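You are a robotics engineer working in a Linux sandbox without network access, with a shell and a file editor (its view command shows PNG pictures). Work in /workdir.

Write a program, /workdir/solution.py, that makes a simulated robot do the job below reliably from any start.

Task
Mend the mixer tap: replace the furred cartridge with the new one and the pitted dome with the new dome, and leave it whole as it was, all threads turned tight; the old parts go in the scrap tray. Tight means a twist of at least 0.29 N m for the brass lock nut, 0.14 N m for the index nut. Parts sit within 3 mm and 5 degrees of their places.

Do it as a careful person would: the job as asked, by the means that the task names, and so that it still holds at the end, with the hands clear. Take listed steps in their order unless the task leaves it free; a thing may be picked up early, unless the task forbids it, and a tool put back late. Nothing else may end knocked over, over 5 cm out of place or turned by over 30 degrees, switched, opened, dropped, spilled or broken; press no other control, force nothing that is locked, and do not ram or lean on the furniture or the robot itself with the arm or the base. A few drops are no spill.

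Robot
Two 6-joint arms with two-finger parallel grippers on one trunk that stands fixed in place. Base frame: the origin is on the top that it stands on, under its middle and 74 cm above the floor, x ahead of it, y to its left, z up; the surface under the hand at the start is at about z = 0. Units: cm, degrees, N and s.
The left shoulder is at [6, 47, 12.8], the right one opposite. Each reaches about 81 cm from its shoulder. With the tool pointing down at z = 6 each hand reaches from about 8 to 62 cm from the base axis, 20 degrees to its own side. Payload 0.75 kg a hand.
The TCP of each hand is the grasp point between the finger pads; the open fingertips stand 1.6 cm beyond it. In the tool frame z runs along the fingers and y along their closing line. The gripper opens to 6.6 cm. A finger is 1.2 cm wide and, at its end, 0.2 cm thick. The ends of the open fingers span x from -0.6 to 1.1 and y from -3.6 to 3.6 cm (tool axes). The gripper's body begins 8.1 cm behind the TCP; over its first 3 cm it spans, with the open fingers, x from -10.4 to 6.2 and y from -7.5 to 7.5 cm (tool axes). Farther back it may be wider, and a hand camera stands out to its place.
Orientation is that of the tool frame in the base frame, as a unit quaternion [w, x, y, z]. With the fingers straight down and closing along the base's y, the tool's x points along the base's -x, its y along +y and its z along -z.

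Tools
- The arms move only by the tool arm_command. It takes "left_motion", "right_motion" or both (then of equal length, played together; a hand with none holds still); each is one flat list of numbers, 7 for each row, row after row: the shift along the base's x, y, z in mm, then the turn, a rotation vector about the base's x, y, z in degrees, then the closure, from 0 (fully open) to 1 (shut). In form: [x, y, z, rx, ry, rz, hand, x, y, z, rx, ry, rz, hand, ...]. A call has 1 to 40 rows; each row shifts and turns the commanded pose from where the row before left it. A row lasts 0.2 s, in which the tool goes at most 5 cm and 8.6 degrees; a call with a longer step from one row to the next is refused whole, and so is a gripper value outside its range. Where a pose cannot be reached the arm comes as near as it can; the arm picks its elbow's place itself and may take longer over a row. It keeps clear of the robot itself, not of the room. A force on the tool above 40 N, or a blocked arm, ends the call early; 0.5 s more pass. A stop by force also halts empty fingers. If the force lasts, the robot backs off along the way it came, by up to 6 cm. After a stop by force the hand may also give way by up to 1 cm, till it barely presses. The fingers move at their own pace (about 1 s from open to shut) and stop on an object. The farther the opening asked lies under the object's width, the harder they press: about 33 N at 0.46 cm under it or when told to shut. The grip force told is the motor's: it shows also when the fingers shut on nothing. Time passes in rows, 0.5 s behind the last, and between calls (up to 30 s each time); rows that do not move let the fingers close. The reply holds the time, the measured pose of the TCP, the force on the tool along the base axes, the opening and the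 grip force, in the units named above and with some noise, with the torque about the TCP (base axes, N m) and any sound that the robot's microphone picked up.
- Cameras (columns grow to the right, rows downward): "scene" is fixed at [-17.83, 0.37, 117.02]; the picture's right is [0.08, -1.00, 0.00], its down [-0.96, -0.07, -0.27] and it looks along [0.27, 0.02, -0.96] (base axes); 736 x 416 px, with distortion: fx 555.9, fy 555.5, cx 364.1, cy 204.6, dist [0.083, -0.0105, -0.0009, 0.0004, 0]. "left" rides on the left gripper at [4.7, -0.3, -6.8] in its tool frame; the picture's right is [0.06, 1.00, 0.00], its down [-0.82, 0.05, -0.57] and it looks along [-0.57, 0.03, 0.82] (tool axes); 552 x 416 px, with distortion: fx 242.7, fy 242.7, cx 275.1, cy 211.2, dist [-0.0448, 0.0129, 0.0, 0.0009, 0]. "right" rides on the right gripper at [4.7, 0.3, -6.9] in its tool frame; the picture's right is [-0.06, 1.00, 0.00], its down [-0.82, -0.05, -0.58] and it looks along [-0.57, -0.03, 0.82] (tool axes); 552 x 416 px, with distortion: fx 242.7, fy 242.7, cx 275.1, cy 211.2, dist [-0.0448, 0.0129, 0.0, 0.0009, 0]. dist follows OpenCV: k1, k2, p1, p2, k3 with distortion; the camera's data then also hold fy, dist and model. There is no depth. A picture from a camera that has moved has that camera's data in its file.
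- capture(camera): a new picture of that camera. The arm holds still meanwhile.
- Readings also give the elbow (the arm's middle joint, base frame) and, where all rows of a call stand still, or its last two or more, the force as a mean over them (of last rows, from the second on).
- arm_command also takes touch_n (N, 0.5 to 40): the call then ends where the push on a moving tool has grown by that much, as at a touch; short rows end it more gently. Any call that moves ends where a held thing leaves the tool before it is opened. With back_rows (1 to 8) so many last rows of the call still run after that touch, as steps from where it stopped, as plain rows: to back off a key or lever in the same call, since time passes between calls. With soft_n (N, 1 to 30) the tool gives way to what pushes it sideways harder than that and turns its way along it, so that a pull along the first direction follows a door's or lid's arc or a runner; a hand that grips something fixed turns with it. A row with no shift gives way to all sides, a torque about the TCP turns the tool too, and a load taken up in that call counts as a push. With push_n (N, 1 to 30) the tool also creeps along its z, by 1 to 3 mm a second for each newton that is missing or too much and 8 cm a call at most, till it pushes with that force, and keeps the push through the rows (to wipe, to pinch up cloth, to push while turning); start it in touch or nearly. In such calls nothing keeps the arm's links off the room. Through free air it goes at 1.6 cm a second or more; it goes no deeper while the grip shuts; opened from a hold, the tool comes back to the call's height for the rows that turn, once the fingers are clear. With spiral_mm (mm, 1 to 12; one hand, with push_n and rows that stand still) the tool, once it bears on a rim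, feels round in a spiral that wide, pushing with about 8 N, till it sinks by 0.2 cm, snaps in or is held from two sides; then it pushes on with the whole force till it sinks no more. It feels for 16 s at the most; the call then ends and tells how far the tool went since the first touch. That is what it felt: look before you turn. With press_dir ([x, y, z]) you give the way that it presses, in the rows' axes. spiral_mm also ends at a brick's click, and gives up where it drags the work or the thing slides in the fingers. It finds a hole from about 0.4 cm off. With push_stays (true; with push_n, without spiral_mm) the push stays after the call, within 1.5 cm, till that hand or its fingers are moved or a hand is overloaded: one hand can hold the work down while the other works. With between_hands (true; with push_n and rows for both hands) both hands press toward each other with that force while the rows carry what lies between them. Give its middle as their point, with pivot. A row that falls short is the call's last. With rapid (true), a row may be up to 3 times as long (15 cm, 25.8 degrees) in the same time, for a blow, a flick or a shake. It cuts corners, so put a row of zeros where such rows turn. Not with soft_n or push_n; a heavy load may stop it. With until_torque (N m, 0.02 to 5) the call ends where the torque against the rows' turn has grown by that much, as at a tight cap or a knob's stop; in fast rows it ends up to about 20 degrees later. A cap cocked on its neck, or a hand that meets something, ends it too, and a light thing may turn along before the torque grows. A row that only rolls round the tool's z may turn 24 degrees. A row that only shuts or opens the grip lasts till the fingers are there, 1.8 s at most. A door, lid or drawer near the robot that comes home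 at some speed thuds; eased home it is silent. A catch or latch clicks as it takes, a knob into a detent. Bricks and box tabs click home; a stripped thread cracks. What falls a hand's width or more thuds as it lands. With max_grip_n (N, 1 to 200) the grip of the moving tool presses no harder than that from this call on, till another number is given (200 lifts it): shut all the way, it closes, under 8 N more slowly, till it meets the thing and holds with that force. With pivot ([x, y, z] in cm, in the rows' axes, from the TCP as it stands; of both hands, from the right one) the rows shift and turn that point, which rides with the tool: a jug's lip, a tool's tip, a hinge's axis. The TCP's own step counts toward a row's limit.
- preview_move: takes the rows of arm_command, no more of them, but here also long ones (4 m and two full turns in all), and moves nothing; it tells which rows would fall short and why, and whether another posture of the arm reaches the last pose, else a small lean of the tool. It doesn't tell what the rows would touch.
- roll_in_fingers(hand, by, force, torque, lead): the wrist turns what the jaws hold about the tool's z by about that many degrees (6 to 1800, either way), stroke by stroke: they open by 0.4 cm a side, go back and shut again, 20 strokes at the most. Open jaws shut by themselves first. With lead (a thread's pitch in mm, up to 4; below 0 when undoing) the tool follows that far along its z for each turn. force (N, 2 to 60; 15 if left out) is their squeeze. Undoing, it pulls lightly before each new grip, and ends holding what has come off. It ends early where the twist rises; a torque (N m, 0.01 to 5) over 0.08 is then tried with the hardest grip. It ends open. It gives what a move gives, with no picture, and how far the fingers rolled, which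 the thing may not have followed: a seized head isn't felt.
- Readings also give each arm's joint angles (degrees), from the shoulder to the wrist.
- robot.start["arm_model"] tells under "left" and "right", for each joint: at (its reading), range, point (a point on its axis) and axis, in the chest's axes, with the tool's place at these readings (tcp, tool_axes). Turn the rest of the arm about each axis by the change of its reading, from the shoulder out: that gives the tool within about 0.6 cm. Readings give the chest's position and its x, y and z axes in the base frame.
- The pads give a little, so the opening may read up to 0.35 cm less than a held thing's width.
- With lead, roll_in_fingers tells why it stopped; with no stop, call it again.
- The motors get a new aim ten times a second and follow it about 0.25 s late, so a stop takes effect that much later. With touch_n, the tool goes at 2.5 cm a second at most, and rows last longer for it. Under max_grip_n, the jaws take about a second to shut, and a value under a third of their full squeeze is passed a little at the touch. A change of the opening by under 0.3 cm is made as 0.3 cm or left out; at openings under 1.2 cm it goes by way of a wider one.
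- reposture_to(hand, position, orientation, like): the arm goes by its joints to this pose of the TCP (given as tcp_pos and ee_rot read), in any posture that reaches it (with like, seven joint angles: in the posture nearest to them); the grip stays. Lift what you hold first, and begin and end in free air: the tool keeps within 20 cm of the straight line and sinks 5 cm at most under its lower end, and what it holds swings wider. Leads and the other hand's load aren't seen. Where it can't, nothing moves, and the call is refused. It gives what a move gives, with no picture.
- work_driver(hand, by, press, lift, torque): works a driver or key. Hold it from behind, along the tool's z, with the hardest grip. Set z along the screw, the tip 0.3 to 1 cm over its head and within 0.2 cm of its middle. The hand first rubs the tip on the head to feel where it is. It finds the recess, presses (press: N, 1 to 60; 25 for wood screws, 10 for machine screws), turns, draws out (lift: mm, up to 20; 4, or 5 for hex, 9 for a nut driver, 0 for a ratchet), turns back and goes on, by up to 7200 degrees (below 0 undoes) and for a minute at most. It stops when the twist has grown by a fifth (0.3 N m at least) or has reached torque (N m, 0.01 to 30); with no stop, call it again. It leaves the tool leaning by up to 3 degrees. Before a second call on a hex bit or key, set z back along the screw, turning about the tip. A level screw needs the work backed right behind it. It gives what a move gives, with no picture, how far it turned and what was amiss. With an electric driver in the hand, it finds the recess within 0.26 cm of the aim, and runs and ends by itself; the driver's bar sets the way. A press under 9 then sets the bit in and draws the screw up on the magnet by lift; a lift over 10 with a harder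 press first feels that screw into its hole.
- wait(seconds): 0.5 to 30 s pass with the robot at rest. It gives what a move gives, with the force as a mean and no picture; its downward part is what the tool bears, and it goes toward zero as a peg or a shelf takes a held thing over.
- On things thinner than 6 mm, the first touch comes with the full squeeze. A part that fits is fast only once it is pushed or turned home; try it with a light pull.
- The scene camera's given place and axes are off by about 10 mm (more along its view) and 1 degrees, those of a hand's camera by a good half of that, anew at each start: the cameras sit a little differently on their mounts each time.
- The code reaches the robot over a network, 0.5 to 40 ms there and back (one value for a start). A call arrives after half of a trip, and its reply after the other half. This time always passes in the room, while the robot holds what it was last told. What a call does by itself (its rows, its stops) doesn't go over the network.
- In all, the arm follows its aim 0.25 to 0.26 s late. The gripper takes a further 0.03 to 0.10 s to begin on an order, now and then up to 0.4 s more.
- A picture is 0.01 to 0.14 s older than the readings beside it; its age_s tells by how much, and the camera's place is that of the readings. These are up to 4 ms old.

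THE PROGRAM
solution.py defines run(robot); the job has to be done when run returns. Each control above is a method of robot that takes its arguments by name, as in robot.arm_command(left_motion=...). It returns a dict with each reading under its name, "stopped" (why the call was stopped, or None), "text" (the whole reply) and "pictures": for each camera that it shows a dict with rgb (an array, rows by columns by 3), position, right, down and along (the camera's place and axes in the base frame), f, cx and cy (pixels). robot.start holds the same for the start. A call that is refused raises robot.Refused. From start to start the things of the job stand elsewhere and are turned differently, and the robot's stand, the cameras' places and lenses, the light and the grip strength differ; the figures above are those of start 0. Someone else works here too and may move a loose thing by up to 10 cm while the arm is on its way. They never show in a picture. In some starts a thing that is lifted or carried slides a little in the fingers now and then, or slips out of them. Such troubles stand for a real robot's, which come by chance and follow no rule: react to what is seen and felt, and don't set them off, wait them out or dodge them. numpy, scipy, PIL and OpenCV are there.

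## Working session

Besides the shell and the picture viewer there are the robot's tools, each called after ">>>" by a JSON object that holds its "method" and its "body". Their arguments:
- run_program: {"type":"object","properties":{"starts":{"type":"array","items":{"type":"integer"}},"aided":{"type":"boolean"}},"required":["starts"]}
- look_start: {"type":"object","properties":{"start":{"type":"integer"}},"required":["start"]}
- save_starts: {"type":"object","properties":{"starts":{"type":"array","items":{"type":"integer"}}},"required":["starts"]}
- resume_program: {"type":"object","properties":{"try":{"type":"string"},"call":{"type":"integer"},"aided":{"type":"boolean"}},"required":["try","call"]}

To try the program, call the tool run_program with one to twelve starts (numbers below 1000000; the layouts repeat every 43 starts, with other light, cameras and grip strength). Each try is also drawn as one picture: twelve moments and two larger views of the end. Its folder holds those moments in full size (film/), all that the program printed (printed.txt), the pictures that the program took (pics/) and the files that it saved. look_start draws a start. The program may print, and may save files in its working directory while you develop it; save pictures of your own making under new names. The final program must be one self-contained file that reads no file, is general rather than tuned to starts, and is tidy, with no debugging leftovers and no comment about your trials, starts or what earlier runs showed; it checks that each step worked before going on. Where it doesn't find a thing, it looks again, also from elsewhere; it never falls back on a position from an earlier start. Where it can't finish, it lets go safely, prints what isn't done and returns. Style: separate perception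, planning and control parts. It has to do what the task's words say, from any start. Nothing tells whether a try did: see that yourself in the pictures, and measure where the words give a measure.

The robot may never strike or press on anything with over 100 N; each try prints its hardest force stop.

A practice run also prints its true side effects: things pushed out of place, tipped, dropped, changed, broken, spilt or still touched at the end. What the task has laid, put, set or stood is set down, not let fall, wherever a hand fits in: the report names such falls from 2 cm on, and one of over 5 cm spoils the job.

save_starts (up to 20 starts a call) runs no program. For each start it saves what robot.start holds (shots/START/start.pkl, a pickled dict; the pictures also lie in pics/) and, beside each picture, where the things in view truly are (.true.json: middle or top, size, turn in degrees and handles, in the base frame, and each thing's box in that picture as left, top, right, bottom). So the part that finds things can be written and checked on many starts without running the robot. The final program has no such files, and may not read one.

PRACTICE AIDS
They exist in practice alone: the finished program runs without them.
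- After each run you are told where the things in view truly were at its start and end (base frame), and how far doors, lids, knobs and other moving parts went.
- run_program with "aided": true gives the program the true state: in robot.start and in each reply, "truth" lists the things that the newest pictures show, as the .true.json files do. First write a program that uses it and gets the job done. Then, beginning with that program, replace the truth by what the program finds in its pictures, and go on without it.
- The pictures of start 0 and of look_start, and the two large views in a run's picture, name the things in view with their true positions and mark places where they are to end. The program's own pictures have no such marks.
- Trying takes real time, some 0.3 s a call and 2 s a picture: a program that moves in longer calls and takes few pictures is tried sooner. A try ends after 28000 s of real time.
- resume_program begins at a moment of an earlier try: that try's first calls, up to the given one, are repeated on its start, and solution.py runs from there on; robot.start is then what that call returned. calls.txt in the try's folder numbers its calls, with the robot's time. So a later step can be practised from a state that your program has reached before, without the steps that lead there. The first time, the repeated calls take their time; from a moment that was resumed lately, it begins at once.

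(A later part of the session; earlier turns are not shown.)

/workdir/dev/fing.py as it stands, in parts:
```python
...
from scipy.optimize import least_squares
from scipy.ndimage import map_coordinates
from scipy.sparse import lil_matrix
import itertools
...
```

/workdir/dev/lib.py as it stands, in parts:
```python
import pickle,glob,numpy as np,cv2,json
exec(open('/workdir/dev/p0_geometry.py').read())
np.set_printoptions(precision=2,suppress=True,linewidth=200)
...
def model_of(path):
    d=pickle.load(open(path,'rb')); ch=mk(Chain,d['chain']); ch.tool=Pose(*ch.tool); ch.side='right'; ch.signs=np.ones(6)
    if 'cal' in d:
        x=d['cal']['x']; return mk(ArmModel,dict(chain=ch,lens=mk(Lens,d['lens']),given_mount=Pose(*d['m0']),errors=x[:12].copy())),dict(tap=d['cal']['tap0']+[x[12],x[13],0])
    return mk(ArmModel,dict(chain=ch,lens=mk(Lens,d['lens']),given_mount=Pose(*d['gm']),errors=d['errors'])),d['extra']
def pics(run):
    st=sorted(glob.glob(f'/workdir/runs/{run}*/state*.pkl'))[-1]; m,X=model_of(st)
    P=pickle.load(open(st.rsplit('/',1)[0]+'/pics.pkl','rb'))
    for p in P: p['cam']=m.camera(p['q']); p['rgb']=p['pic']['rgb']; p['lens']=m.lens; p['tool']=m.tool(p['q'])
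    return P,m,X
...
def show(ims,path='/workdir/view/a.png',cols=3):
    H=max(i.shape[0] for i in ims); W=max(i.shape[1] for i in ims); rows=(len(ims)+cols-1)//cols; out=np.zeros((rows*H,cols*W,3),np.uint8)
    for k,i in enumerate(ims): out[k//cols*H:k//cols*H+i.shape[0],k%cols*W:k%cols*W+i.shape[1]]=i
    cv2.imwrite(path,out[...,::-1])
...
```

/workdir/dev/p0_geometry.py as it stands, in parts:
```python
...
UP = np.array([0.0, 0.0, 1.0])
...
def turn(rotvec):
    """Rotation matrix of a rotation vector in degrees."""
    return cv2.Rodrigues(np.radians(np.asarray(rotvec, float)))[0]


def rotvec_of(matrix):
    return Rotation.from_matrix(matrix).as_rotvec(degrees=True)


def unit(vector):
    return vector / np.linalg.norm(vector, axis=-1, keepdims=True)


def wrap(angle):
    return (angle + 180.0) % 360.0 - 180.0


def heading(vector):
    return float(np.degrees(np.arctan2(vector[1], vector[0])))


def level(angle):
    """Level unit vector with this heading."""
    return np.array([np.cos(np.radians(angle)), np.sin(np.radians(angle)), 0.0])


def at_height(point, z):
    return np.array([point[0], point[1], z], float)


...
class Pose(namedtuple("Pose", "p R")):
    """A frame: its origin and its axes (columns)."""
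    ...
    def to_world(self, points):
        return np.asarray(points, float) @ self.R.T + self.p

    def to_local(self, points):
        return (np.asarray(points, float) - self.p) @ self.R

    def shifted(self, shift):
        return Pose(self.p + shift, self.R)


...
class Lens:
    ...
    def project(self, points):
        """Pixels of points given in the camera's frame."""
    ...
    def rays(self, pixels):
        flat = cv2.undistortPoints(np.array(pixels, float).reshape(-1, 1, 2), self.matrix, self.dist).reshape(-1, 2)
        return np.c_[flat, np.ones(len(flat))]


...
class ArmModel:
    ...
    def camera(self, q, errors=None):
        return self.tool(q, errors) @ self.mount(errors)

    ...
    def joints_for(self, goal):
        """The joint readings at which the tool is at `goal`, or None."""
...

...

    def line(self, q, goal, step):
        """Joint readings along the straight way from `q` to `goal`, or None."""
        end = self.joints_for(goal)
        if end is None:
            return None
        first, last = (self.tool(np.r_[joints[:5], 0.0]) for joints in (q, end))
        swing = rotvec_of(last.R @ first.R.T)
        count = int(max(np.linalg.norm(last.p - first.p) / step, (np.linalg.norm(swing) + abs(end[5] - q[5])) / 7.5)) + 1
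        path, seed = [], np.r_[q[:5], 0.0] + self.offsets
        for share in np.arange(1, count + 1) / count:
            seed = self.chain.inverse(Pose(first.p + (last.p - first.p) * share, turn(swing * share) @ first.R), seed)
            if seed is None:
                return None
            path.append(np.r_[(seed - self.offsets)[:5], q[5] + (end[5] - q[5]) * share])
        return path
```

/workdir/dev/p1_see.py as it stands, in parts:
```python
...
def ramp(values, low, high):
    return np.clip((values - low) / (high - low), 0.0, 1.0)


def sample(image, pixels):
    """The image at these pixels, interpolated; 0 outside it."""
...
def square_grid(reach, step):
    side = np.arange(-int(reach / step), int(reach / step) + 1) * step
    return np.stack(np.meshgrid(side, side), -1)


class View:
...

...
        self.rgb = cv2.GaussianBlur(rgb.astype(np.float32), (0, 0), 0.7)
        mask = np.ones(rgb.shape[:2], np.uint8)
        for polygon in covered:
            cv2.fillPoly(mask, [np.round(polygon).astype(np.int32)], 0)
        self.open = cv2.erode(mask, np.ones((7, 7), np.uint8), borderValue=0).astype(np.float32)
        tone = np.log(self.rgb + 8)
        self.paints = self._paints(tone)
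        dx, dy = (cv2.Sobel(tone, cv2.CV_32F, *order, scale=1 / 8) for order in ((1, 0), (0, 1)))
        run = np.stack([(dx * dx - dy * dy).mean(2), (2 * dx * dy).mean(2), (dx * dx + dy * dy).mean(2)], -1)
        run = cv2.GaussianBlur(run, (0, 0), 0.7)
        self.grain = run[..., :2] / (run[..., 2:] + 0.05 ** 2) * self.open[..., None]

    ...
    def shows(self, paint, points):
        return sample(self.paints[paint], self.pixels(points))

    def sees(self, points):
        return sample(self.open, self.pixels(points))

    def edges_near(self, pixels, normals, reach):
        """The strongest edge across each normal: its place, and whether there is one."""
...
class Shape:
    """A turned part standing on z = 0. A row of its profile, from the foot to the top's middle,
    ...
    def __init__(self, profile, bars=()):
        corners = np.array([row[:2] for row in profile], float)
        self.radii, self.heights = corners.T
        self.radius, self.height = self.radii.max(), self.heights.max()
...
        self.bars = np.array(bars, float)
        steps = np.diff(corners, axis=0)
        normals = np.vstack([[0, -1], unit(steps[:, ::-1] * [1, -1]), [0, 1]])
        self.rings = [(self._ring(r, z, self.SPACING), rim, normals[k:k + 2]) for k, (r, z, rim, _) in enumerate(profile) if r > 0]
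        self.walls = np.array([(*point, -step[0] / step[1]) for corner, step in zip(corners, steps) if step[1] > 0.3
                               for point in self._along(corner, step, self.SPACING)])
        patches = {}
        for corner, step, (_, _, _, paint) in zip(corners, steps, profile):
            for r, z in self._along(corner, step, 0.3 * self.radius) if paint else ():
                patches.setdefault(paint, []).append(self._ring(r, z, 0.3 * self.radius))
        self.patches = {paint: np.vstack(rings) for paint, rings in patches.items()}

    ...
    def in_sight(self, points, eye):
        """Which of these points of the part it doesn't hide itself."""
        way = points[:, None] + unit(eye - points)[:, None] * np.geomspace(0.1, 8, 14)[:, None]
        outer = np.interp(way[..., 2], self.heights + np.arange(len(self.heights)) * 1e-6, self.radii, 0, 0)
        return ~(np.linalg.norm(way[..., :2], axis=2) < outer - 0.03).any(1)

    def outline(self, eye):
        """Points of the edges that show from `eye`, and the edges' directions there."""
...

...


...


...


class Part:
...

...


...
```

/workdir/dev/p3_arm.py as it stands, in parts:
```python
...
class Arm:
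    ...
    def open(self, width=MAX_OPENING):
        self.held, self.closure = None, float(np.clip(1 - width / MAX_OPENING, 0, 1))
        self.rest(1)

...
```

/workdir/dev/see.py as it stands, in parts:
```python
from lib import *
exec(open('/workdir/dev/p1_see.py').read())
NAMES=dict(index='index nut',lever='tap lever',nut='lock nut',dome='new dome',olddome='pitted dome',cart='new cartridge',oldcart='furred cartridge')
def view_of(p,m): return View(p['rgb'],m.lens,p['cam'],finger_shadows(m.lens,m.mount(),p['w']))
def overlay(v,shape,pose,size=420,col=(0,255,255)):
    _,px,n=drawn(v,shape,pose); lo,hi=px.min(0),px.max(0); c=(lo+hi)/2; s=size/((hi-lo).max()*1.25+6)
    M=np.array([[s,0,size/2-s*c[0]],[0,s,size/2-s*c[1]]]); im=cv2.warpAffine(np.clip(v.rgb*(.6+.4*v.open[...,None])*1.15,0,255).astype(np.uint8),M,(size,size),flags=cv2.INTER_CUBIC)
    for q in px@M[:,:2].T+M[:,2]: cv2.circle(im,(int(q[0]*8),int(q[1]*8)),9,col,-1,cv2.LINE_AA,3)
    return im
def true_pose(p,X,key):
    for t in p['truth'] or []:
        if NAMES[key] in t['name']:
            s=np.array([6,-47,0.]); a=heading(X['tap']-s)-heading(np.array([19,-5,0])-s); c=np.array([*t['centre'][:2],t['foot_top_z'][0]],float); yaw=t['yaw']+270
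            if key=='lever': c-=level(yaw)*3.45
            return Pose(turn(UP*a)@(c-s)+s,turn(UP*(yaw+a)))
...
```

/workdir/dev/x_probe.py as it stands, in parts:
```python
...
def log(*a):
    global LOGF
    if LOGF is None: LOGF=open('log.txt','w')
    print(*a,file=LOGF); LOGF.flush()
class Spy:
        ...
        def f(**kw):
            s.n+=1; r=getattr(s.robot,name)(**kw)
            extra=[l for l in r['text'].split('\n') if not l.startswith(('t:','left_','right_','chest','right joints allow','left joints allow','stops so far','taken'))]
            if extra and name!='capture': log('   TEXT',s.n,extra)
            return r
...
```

View /workdir/view/a.png

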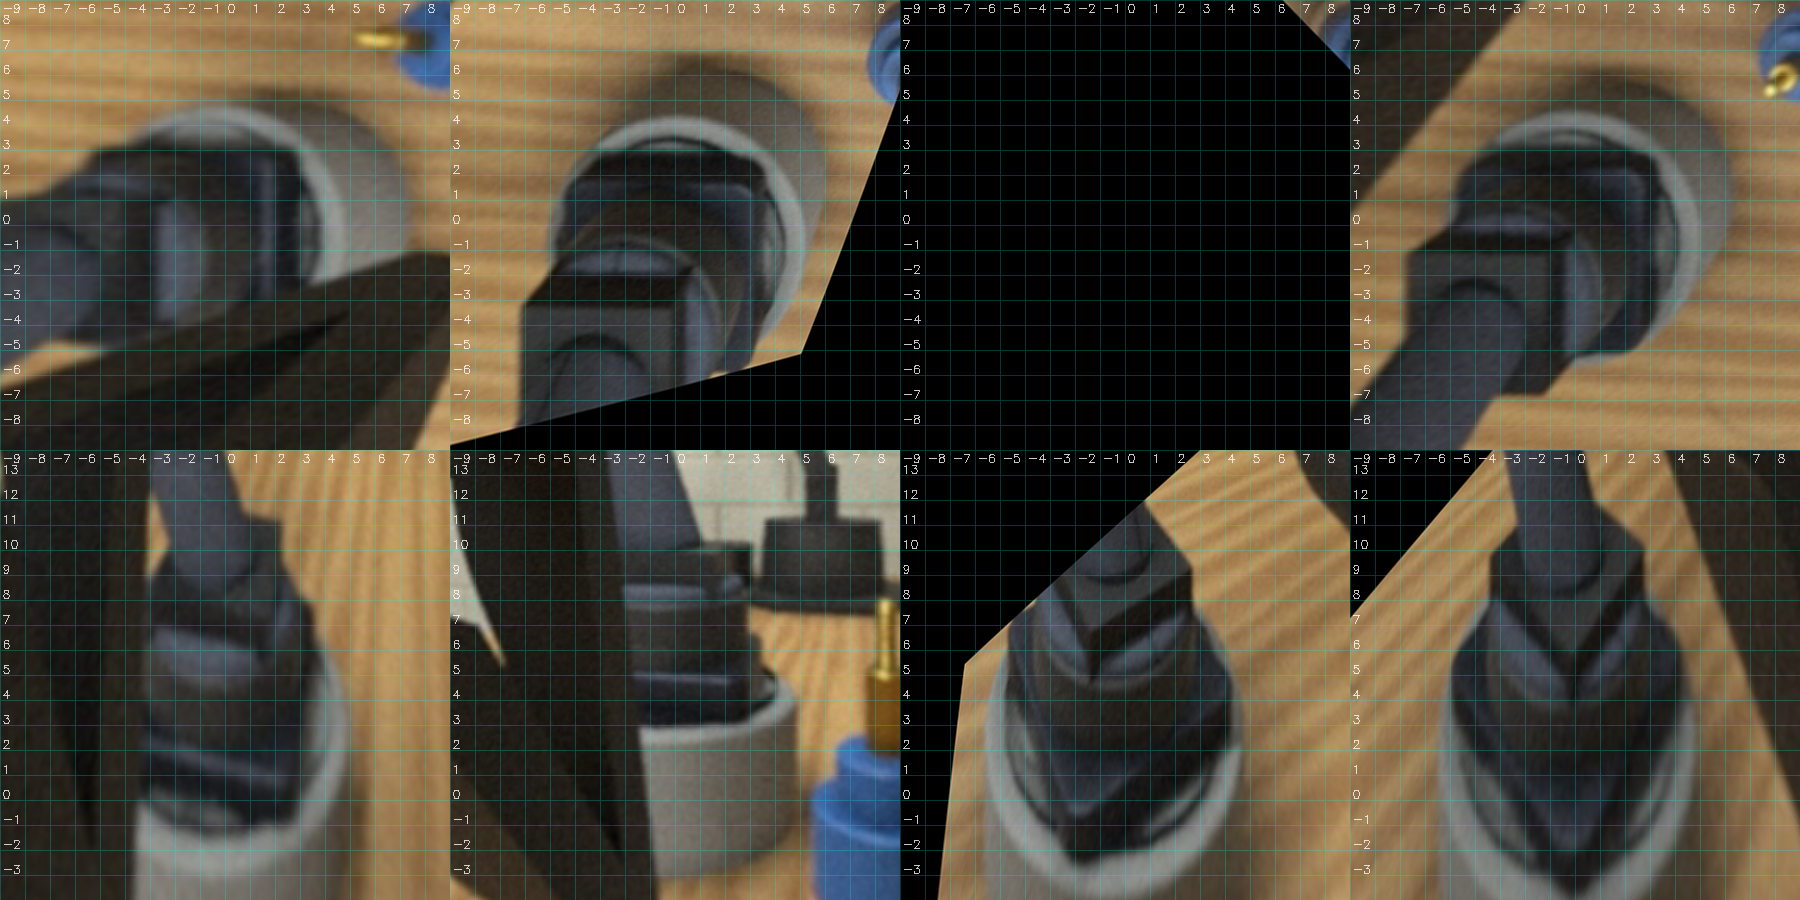

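```bash
cd /workdir/dev; python3 - <<'E'
s=open('p1_see.py').read()
a=s.index('def arc(')
s=s[:a]+'''def shoulder(radius, height, rounding, paint, steps=3):
    """Profile rows of a rounded edge, from the wall to just short of the top face."""
    return [(radius - rounding * (1 - np.cos(a)), height - rounding * (1 - np.sin(a)), False, paint)
            for a in np.arange(steps) * np.pi / 2 / steps]


def dome_shape(wall, top):
    return Shape([(2.75, 0, True, wall), *shoulder(2.75, 4.4, 1.2, top, 5), (1.55, 4.4, False, top), (1.3, 4.4, True, None)])


def cartridge_shape(head, stem):
    return Shape([(1.75, 0, True, None), (1.75, 2.85, bool(head), head), (1.75, 5.05, False, head), (1.6, 5.2, False, head),
                  (1.2, 5.2, False, head), (1.2, 6.3, False, head), (1.1, 6.4, False, head), (0.46, 6.4, True, stem),
                  (0.46, 8.3, False, stem), (0.22, 8.45, False, stem), (0.22, 10.0, False, None)])


class Part:
    """A part of the tap: how high its foot sits on the tap, and where and how wide it is gripped."""

    def __init__(self, name, shape, seat, grip, width):
        self.name, self.shape, self.seat, self.grip, self.width = name, shape, seat, grip, width


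INDEX_NUT = Part("index nut", Shape([
    (1.2, 0, True, None), *shoulder(1.2, 1.6, 0.25, None, 2), (0.9, 1.6, True, "red"), (0.65, 1.6, True, None),
    (0.48, 1.6, True, "blue"), (0, 1.6, False, None)]), seat=19.7, grip=2.0, width=2.3)
LEVER = Part("lever", Shape([
    (2.2, 0, True, None), *shoulder(2.2, 2.4, 0.35, None, 2), (1.85, 2.4, True, "grey"), (0.3, 2.4, True, None)],
    bars=[[(2.5, y, 2.2), (9, y, 3.3)] for y in (0.9, -0.9)]), seat=17.3, grip=2.0, width=4.34)
LOCK_NUT = Part("lock nut", Shape([
    (2.37, 0, True, None), (2.37, 3.1, True, "brass"), (2.2, 3.3, False, "brass"), (1.3, 3.3, True, None)]),
    seat=13.0, grip=2.7, width=4.7)
OLD_DOME = Part("pitted dome", dome_shape("green", "green"), seat=12.9, grip=3.0, width=5.35)
NEW_DOME = Part("new dome", dome_shape(None, "grey"), seat=12.9, grip=3.0, width=5.35)
OLD_CARTRIDGE = Part("furred cartridge", cartridge_shape(None, "brass"), seat=10.6, grip=5.5, width=3.37)
NEW_CARTRIDGE = Part("new cartridge", cartridge_shape("blue", None), seat=10.6, grip=5.5, width=3.37)
TAP_BODY = Shape([(2.7, 0, False, None), (2.7, 12.9, True, None), (2.0, 12.9, False, "brass"), (2.0, 13.9, True, "brass"),
                  (1.8, 13.9, True, None)])
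MAST_FOOT = Shape([(5.1, 0, True, "grey"), (5.1, 4.2, True, "grey"), (4.5, 4.2, False, None), (3.6, 4.2, False, None),
                   (3.6, 7.0, False, None)])
MAST_PLACE = np.array([-0.7, 0.0, 0.0])
BOARD_HEIGHT, BOARD_HALF, SPOUT_HEADING = 4.3, np.array([4.5, 7.8]), 120.0
TRAY_FLOOR, TRAY_RIM, TRAY_HALF = 0.4, 2.5, 6.2

Sighting = namedtuple("Sighting", "pose score")


def standing(point, yaw=0.0):
    return Pose(np.array(point, float), turn(UP * yaw))


def drawn(view, shape, pose):
    """The part's outline at `pose`: points in its own frame, their pixels and the normals there."""
    points, runs = shape.outline(pose.to_local(view.camera.p))
    pixels = view.pixels(pose.to_world(points))
    along = view.pixels(pose.to_world(points + 0.01 * runs)) - pixels
    along /= np.linalg.norm(along, axis=1, keepdims=True) + 1e-9
    return points, pixels, np.c_[along[:, 1], -along[:, 0]]


def edge_match(view, pixels, normals):
    """How well the picture's edges run along an outline; leading axes of `pixels` are hypotheses."""
    doubled = np.c_[normals[:, 0] ** 2 - normals[:, 1] ** 2, 2 * normals[:, 0] * normals[:, 1]]
    seen = np.maximum(sample(view.open, pixels).sum(-1), 0.6 * len(normals) + 1)
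    return (sample(view.grain, pixels) * doubled).sum((-1, -2)) / seen


def paint_share(view, paint, points):
    """How much of these points shows the paint; leading axes of `points` are hypotheses."""
    pixels = view.pixels(points)
    seen = np.maximum(sample(view.open, pixels).sum(-1), 0.6 * points.shape[-2] + 1e-3)
    return sample(view.paints[paint], pixels).sum(-1) / seen


def judge(view, shape, pose):
    """From 0 to 1: how well both the outline and the colours of the part show at `pose`."""
    eye = pose.to_local(view.camera.p)
    colours = [paint_share(view, paint, pose.to_world(points[shape.in_sight(points, eye)]))
               for paint, points in shape.patches.items()]
    return float(max(edge_match(view, *drawn(view, shape, pose)[1:]), 0.0) * ramp(min(colours), 0.1, 0.55))


def align(view, shape, pose, reach, depth):
    """Shift the part across the line of sight, and by up to `depth` along it, to the best match."""
    _, pixels, normals = drawn(view, shape, pose)
    middle = view.camera.to_local(pose.to_world(UP * shape.face))
    centre, distance = view.lens.project(middle), np.linalg.norm(middle)
    reach *= view.lens.f / max(middle[2], 3.0)
    shifts = square_grid(reach + 1.5, max(1.2, reach / 12)).reshape(-1, 2)
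    steps = min(int(depth / distance / 0.035), 10)
    best = (-1.0, 1.0, np.zeros(2))
    for scale in 1 + 0.035 * np.arange(-steps, steps + 1):
        scores = edge_match(view, centre + (pixels - centre) / scale + shifts[:, None], normals)
        if scores.max() > best[0]:
            best = (scores.max(), scale, shifts[scores.argmax()])
    moved = unit(view.lens.rays(centre + best[2])[0]) * distance * best[1]
    return pose.shifted(view.camera.R @ (moved - middle))


def spin(views, shape, pose, reach=180.0):
    """Turn the part about its own axis to where its bars match best."""
    poses = [Pose(pose.p, pose.R @ turn(UP * angle)) for angle in np.arange(-reach, reach, 1.5)]
    points = np.vstack([np.linspace(first, last, 20) for first, last in shape.bars])
    runs = np.repeat(shape.bars[:, 1] - shape.bars[:, 0], 20, axis=0)
    inside = np.linspace(*shape.bars.mean(0), 20)

    def match(view, turned):
        pixels = view.pixels(turned.to_world(points))
        along = view.pixels(turned.to_world(points + 1e-3 * runs)) - pixels
        normals = along[:, ::-1] * [1, -1] / (np.linalg.norm(along, axis=1, keepdims=True) + 1e-9)
        return edge_match(view, pixels, normals) + paint_share(view, "grey", turned.to_world(inside))

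    return max(poses, key=lambda turned: sum(match(view, turned) for view in views))


def refine(views, shape, pose, prior, spread):
    """Fit the outline to the edges. `spread`: how far the place and the turn may lie from `prior`."""
    spread = np.maximum(np.asarray(spread, float), 1e-3)
    middle = UP * shape.face

    def moved(x):
        rotation = turn(x[3:]) @ pose.R
        return Pose(pose.to_world(middle) + x[:3] - rotation @ middle, rotation)

    def misfit(x):
        now = moved(x)
        gaps = np.concatenate([((view.pixels(now.to_world(points)) - edges) * normals).sum(1)
                               for view, points, edges, normals in pairs])
        stray = np.r_[now.to_world(middle) - prior.to_world(middle), rotvec_of(now.R @ prior.R.T)] / spread
        return np.r_[np.sign(gaps) * np.sqrt(np.log1p((gaps / 0.7) ** 2)) * 0.7, stray]

    x = np.zeros(6)
    for reach in (3.0, 2.0, 1.5):
        pairs = []
        for view in views:
            points, pixels, normals = drawn(view, shape, moved(x))
            edges, found = view.edges_near(pixels, normals, reach)
            pairs.append((view, points[found], edges[found], normals[found]))
        x = least_squares(misfit, x, x_scale=np.minimum(spread, [0.3, 0.3, 0.3, 3, 3, 3]), max_nfev=12).x
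    return moved(x)


def colour_seeds(view, shape, near, reach, count):
    """Places around `near`, on its level, where the part's colours stand out from their surroundings."""
    grid = square_grid(reach, 0.25 * shape.radius)
    places = np.dstack([grid, np.zeros(grid.shape[:2])]) + near.p
    shown = view.sees(places + near.R[:, 2] * shape.face) > 0
    turned = Pose(np.zeros(3), near.R)
    around = turned.to_world([level(a) * 1.6 * shape.radius + UP * shape.face for a in range(0, 360, 30)])
    contrast = np.zeros(grid.shape[:2], np.float32)
    for paint, points in shape.patches.items():
        points = turned.to_world(points[::len(points) // 40 + 1])
        inner, outer = (paint_share(view, paint, places[shown][:, None] + ring) for ring in (points, around))
        contrast[shown] += (inner - 0.6 * outer) / len(shape.patches)
    peaks = np.argwhere((contrast >= cv2.dilate(contrast, np.ones((5, 5), np.uint8))) & (contrast > 0.15))
    peaks = sorted(map(tuple, peaks), key=lambda peak: -contrast[peak])[:count]
    return [Pose(places[peak], near.R) for peak in peaks]


def find(view, shape, near, reach, depth=0.3, count=6):
    """Sightings of a part within `reach` of the pose `near` and `depth` of its level, the best first."""
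    sightings = []
    for seed in colour_seeds(view, shape, near, reach, count):
        pose = align(view, shape, seed, 0.3 * shape.radius, depth)
        if len(shape.bars):
            pose = spin([view], shape, pose)
        spread = [3, 3, depth / 2, 0, 0, 10 if len(shape.bars) else 0]
        pose = refine([view], shape, pose, Pose(seed.p, pose.R), spread)
        sightings.append(Sighting(pose, judge(view, shape, pose)))
    return sorted(sightings, key=lambda sighting: -sighting.score)


def find_tray(views, near, reach):
    """The red tray's pose, or None unless the pictures show all of its rim."""
    step = 0.25
    grid = square_grid(reach, step)
    places = np.dstack([grid, np.zeros(grid.shape[:2])]) + at_height(near, TRAY_RIM)
    red, wood = (np.max([view.shows(paint, places) for view in views], 0) > 0.5 for paint in ("red", "wood"))
    unseen = np.max([view.sees(places) for view in views], 0) < 0.5
    count, labels, stats, _ = cv2.connectedComponentsWithStats(cv2.dilate((red & ~wood).astype(np.uint8), None))
    if count < 2:
        return None
    tray = (labels == 1 + stats[1:, cv2.CC_STAT_AREA].argmax()) & red & ~wood
    centre, sides, angle = cv2.minAreaRect(places[tray][:, :2].astype(np.float32))
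    cut_off = cv2.dilate(tray.astype(np.uint8), None)[unseen].sum() * step > 12
    if cut_off or min(sides) < 2 * TRAY_HALF - 0.5 or max(sides) > 2 * TRAY_HALF + 4:
        return None
    return standing((*centre, 0), angle + (90 if sides[1] > sides[0] else 0))


def finger_shadows(lens, mount, opening):
    """The two parts of a hand camera's picture that the fingers cover."""
    shadows = []
    for side in (1, -1):
        corners = np.array([[-2.7, 0.6, -5.4], [-0.1, 0, 1.6], [0.9, 0, 1.6], [0.9, 0.2, 1.55], [1.85, 2.3, -3.2]])
        pixels = lens.project(mount.to_local((corners + [0, opening / 2, 0]) * [1, side, 1]))
        heel = pixels[1] + unit(pixels[0] - pixels[1]) * 900
        shadows.append(np.vstack([heel, pixels[1:], pixels[-1] + [[side * 25, -22], [side * 900, -60], [side * 900, 900]]]))
    return shadows


class Calibration:
    """Finds an arm's errors, and the tap's place, from pictures of the fingers and of the tap."""

    FINGER_EDGES = [([0.886, 0.198, 1.54], [1.83, 2.285, -3.2], np.linspace(0.03, 0.7, 14), 1),
                    ([0.856, 0.007, 1.596], [-0.074, -0.007, 1.565], np.linspace(0.25, 0.75, 5), -1),
                    ([-0.097, -0.006, 1.608], [-2.647, 0.709, -5.373], np.linspace(0.02, 0.9, 16), -1)]
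    SCREWS = np.array([[x, y, BOARD_HEIGHT] for x in (3.4, -3.4) for y in (6.6, -6.6)])
    SPREAD = np.array([1.5, 1, 1, 3, 2, 3, 0.6, 0.5, 0.6, 0.4, 0.4, 0.4])

    def __init__(self, model):
        self.model = model
        self.finger_marks, self.marks = None, []
        self.tap, self.tap_guess, self.tap_spread = np.zeros(3), np.zeros(3), np.ones(3)

    def expect_tap(self, pose, spread, yaw_spread):
        self.tap = np.r_[pose.p[:2], heading(pose.R[:, 0])]
        self.tap_guess, self.tap_spread = self.tap.copy(), np.array([spread, spread, yaw_spread])

    def tap_pose(self, tap=None):
        x, y, yaw = self.tap if tap is None else tap
        return standing((x, y, 0), yaw)

    def _finger_outline(self, mount, opening):
        """Pixels along the fingers' edges, and the outward normals there."""
        points, runs = [], []
        for side, (first, last, shares, outward) in itertools.product((1, -1), self.FINGER_EDGES):
            run = np.subtract(last, first)
            points.append((first + run * shares[:, None] + [0, opening / 2, 0]) * [1, side, 1])
            runs.append(np.tile(run * [1, side, 1] * side * outward * 1e-3, (len(shares), 1)))
        points, runs = np.vstack(points), np.vstack(runs)
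        pixels = self.model.lens.project(mount.to_local(points))
        along = unit(self.model.lens.project(mount.to_local(points + runs)) - pixels)
        return pixels, along[:, ::-1] * [1, -1]

    def fit_fingers(self, rgb, opening):
        """Place the camera on the hand by the fingers' edges; returns the share of them that fits."""
        grey = cv2.GaussianBlur(rgb.astype(np.float32).mean(2), (0, 0), 0.7)
        tone, mount = np.log(grey + 15), self.model.given_mount

        def contrast(shift):
            pixels, normals = self._finger_outline(mount.shifted(shift), opening)
            return np.clip(sample(tone, pixels + 4 * normals) - sample(tone, pixels - 4 * normals), -0.2, 0.7).mean()

        shifts = itertools.product(np.linspace(-1.8, 1.8, 19), np.linspace(-1.4, 1.4, 15), np.linspace(-2, 2, 11))
        self.model.errors[6:] = np.r_[max(shifts, key=contrast), 0, 0, 0]
        for reach in (9, 4, 2):
            pixels, normals = self._finger_outline(self.model.mount(), opening)
            across = pixels[:, None] + normals[:, None] * np.arange(-reach, reach + 0.01, 0.1)[:, None]
            rise = sample(grey, across + normals[:, None]) - sample(grey, across - normals[:, None])
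            best = rise.argmax(1)
            inside = np.all((pixels > 12) & (pixels < np.array(grey.shape[::-1]) - 12), axis=1)
            found = (best > 0) & (best < rise.shape[1] - 1) & (rise.max(1) > 15) & inside
            self.finger_marks = (opening, across[np.arange(len(best)), best], normals, found)
            self.solve()
        return float(np.sum(np.abs(self._finger_misfit(self.model.errors)) < 1.0) / inside.sum())

    def _finger_misfit(self, errors):
        opening, edges, normals, found = self.finger_marks
        return ((self._finger_outline(self.model.mount(errors), opening)[0] - edges) * normals).sum(1)[found]

    def _mark_misfit(self, errors, tap):
        gaps = [self.model.lens.project(self.model.camera(joints, errors).to_local(self.tap_pose(tap).to_world(points))) - pixels
                for joints, points, pixels in self.marks]
        return np.vstack([np.zeros((0, 2)), *gaps])

    def solve(self):
        def misfit(x):
            return np.r_[x[:12] / self.SPREAD, (x[12:] - self.tap_guess) / self.tap_spread,
                         self._finger_misfit(x[:12]), 2 * self._mark_misfit(x[:12], x[12:]).ravel()]

        x = least_squares(misfit, np.r_[self.model.errors, self.tap], loss="soft_l1", f_scale=1.5, max_nfev=25).x
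        self.model.errors, self.tap = x[:12], x[12:]

    def _screws_in(self, view, reach):
        """The board's screws that show near their expected places: points of the tap, and pixels."""
        blobs = cv2.GaussianBlur(view.blueness, (0, 0), 1.4) - cv2.GaussianBlur(view.blueness, (0, 0), 4)
        around = 8 * np.array([level(a)[:2] for a in range(0, 360, 30)])
        marks = []
        for point, pixel in zip(self.SCREWS, view.pixels(self.tap_pose().to_world(self.SCREWS))):
            window = np.round(pixel) + square_grid(reach, 1.0).reshape(-1, 2)
            peak = window[sample(blobs, window).argmax()]
            top, sides = sample(blobs, peak[None])[0], sample(blobs, peak + np.array([[[-1, 0], [1, 0]], [[0, -1], [0, 1]]]))
            if top > max(0.08, sides.max()) and sample(view.paints["wood"], peak + around).min() > 0.4:
                marks.append((point, peak + (sides[:, 0] - sides[:, 1]) / (2 * (sides.sum(1) - 2 * top))))
        return marks

    def fit_tap(self, views, shape, height, reach, screws):
        """Fit to the tap's topmost part, whose foot is at `height`, and to the screws within so many pixels."""
        self.marks = []
        for view in views:
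            view.camera = self.model.camera(view.joints)
            marks = self._screws_in(view, screws) if screws else []
            for seen in find(view, shape, self.tap_pose().shifted(UP * height), reach, depth=0.6 * reach, count=2)[:1]:
                if seen.score > 0.25:
                    marks.append((UP * (height + shape.face), view.pixels(seen.pose.to_world(UP * shape.face))))
            if marks:
                self.marks.append((view.joints, *map(np.array, zip(*marks))))
        self.solve()
        for view in views:
            view.camera = self.model.camera(view.joints)

    def quality(self):
        """How many marks fit to within a pixel."""
        return int(np.sum(np.linalg.norm(self._mark_misfit(self.model.errors, self.tap), axis=1) < 1.0))

    def swing(self, angle):
        """Turn the whole calibrated frame about the shoulder, which pictures of the tap leave open."""
        pivot = at_height(self.model.chain.shoulder, 0)
        self.model.errors[0] += angle
        self.tap = np.r_[(turn(UP * angle) @ (self.tap_pose().p - pivot) + pivot)[:2], self.tap[2] + angle]
'''
s=s.replace('''        self.radius, self.height = self.radii.max(), self.heights.max()
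''','''        self.radius, self.height = self.radii.max(), self.heights.max()
        self.face = self.heights[self.radii > 0.5 * self.radius].max()
''')
s=s.replace('''    def __init__(self, rgb, lens, camera, covered=()):
        self.lens, self.camera = lens, camera
''','''    def __init__(self, rgb, lens, camera, covered=(), joints=None):
        self.lens, self.camera, self.joints = lens, camera, joints
''')
open('p1_see.py','w').write(s)
s=open('p0_geometry.py').read()
s=s.replace('from scipy.ndimage import map_coordinates\n','')
s=s.replace('''    def line(self, q, goal, step):''','''    def reaching(self, pose):
        """`pose` with the fingers swung outward as far as it takes to reach it, or None."""
        axis = level(heading(pose.p - self.chain.shoulder) - 90)
        leaning = (Pose(pose.p, turn(axis * lean) @ pose.R) for lean in range(0, 51, 5))
        return next((option for option in leaning if self.joints_for(option) is not None), None)

    def line(self, q, goal, step):''')
open('p0_geometry.py','w').write(s)
E
rm p1_shapes.py; sed -i 's/; exec(open(.\/workdir\/dev\/p1_shapes.py.).read())//' see.py
cat >> see.py <<'E'
PARTS=dict(index=INDEX_NUT,lever=LEVER,nut=LOCK_NUT,dome=NEW_DOME,olddome=OLD_DOME,cart=NEW_CARTRIDGE,oldcart=OLD_CARTRIDGE)
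SHAPES={k:p.shape for k,p in PARTS.items()}
E
sed -i "s/ch.side='right'/ch.side='right'; ch.signs=np.ones(6)/" lib.py
python3 - <<'E'
from see import *
import time
sel=[('024',1,'index'),('024',4,'index'),('010',4,'index'),('022',8,'lever'),('022',11,'lever'),('018',5,'lever'),('022',0,'dome'),('022',3,'dome'),('018',5,'dome'),('019',6,'nut'),('019',9,'nut'),('018',2,'cart'),('018',5,'cart'),('017',5,'oldcart'),('010',1,'olddome')]
ims=[]
for r,i,k in sel:
    P,m,X=pics(r); p=P[i]; v=view_of(p,m); T=true_pose(p,X,k)
    t=time.time(); S=find(v,SHAPES[k],standing(T.p),30); f=S[0].pose
    print(r,i,k,T.p,f.p-T.p,'%.0f'%wrap(heading(f.R[:,0])-heading(T.R[:,0])),[round(s.score,2) for s in S],'%.1f'%(time.time()-t))
    ims.append(overlay(v,SHAPES[k],f,390))
show(ims,cols=5)
E
```

```text
024 1 index [ 28.23 -23.68   0.  ] [-0.03 -0.17 -0.08] 26 [0.53, 0.0, 0.0, 0.0, 0.0, 0.0] 0.3
024 4 index [ 28.34 -23.39   4.2 ] [-0.07 -0.17 -0.11] 27 [0.7, 0.0, 0.0, 0.0, 0.0, 0.0] 0.2
010 4 index [20.11 -5.36 19.7 ] [-0.06 -0.22  0.03] -118 [0.67, 0.0, 0.0, 0.0] 0.2
022 8 lever [ 42. -25.   0.] [ 0.06  0.09 -0.24] 0 [0.52, 0.25, 0.16, 0.16, 0.12, 0.03] 0.6
022 11 lever [ 42.04 -25.     4.1 ] [ 0.06  0.06 -0.19] 0 [0.49, 0.22, 0.19, 0.17, 0.16, 0.14] 0.6
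018 5 lever [ 42. -25.   0.] [ 0.28  0.13 -0.02] 10 [0.37, 0.27, 0.22, 0.01, 0.0, 0.0] 0.5
022 0 dome [ 34.07 -14.84   0.  ] [-0.02 -0.14 -0.13] -174 [0.48, 0.09, 0.08, 0.05, 0.03, 0.0] 0.2
022 3 dome [ 34.06 -14.94   4.1 ] [-0.08 -0.04 -0.04] -174 [0.45, 0.17, 0.05, 0.03, 0.0, 0.0] 0.3
018 5 dome [ 34.07 -14.84   0.  ] [ 0.34 -0.09 -0.06] -174 [0.56, 0.17, 0.1, 0.01, 0.0, 0.0] 0.3
019 6 nut [ 14.23 -19.71   0.  ] [ 0.   -0.24  0.03] 149 [0.63, 0.04, 0.04, 0.01] 0.2
019 9 nut [ 14.24 -19.41   4.  ] [ 0.02 -0.3   0.14] 149 [0.67, 0.01] 0.1
018 2 cart [ 8.41 -9.05  0.  ] [-0.03 -0.35 -0.13] -143 [0.56, 0.03] 0.1
018 5 cart [ 8.32 -8.65  3.5 ] [-0.03 -0.3  -0.04] -142 [0.69] 0.1
017 5 oldcart [20.12 -5.26 14.9 ] [-0.01 -0.16 -0.05] -118 [0.62, 0.0] 0.1
010 1 olddome [20.11 -5.36 12.9 ] [-0.06 -0.21  0.05] -118 [0.26, 0.05, 0.01, 0.0, 0.0] 0.2
```

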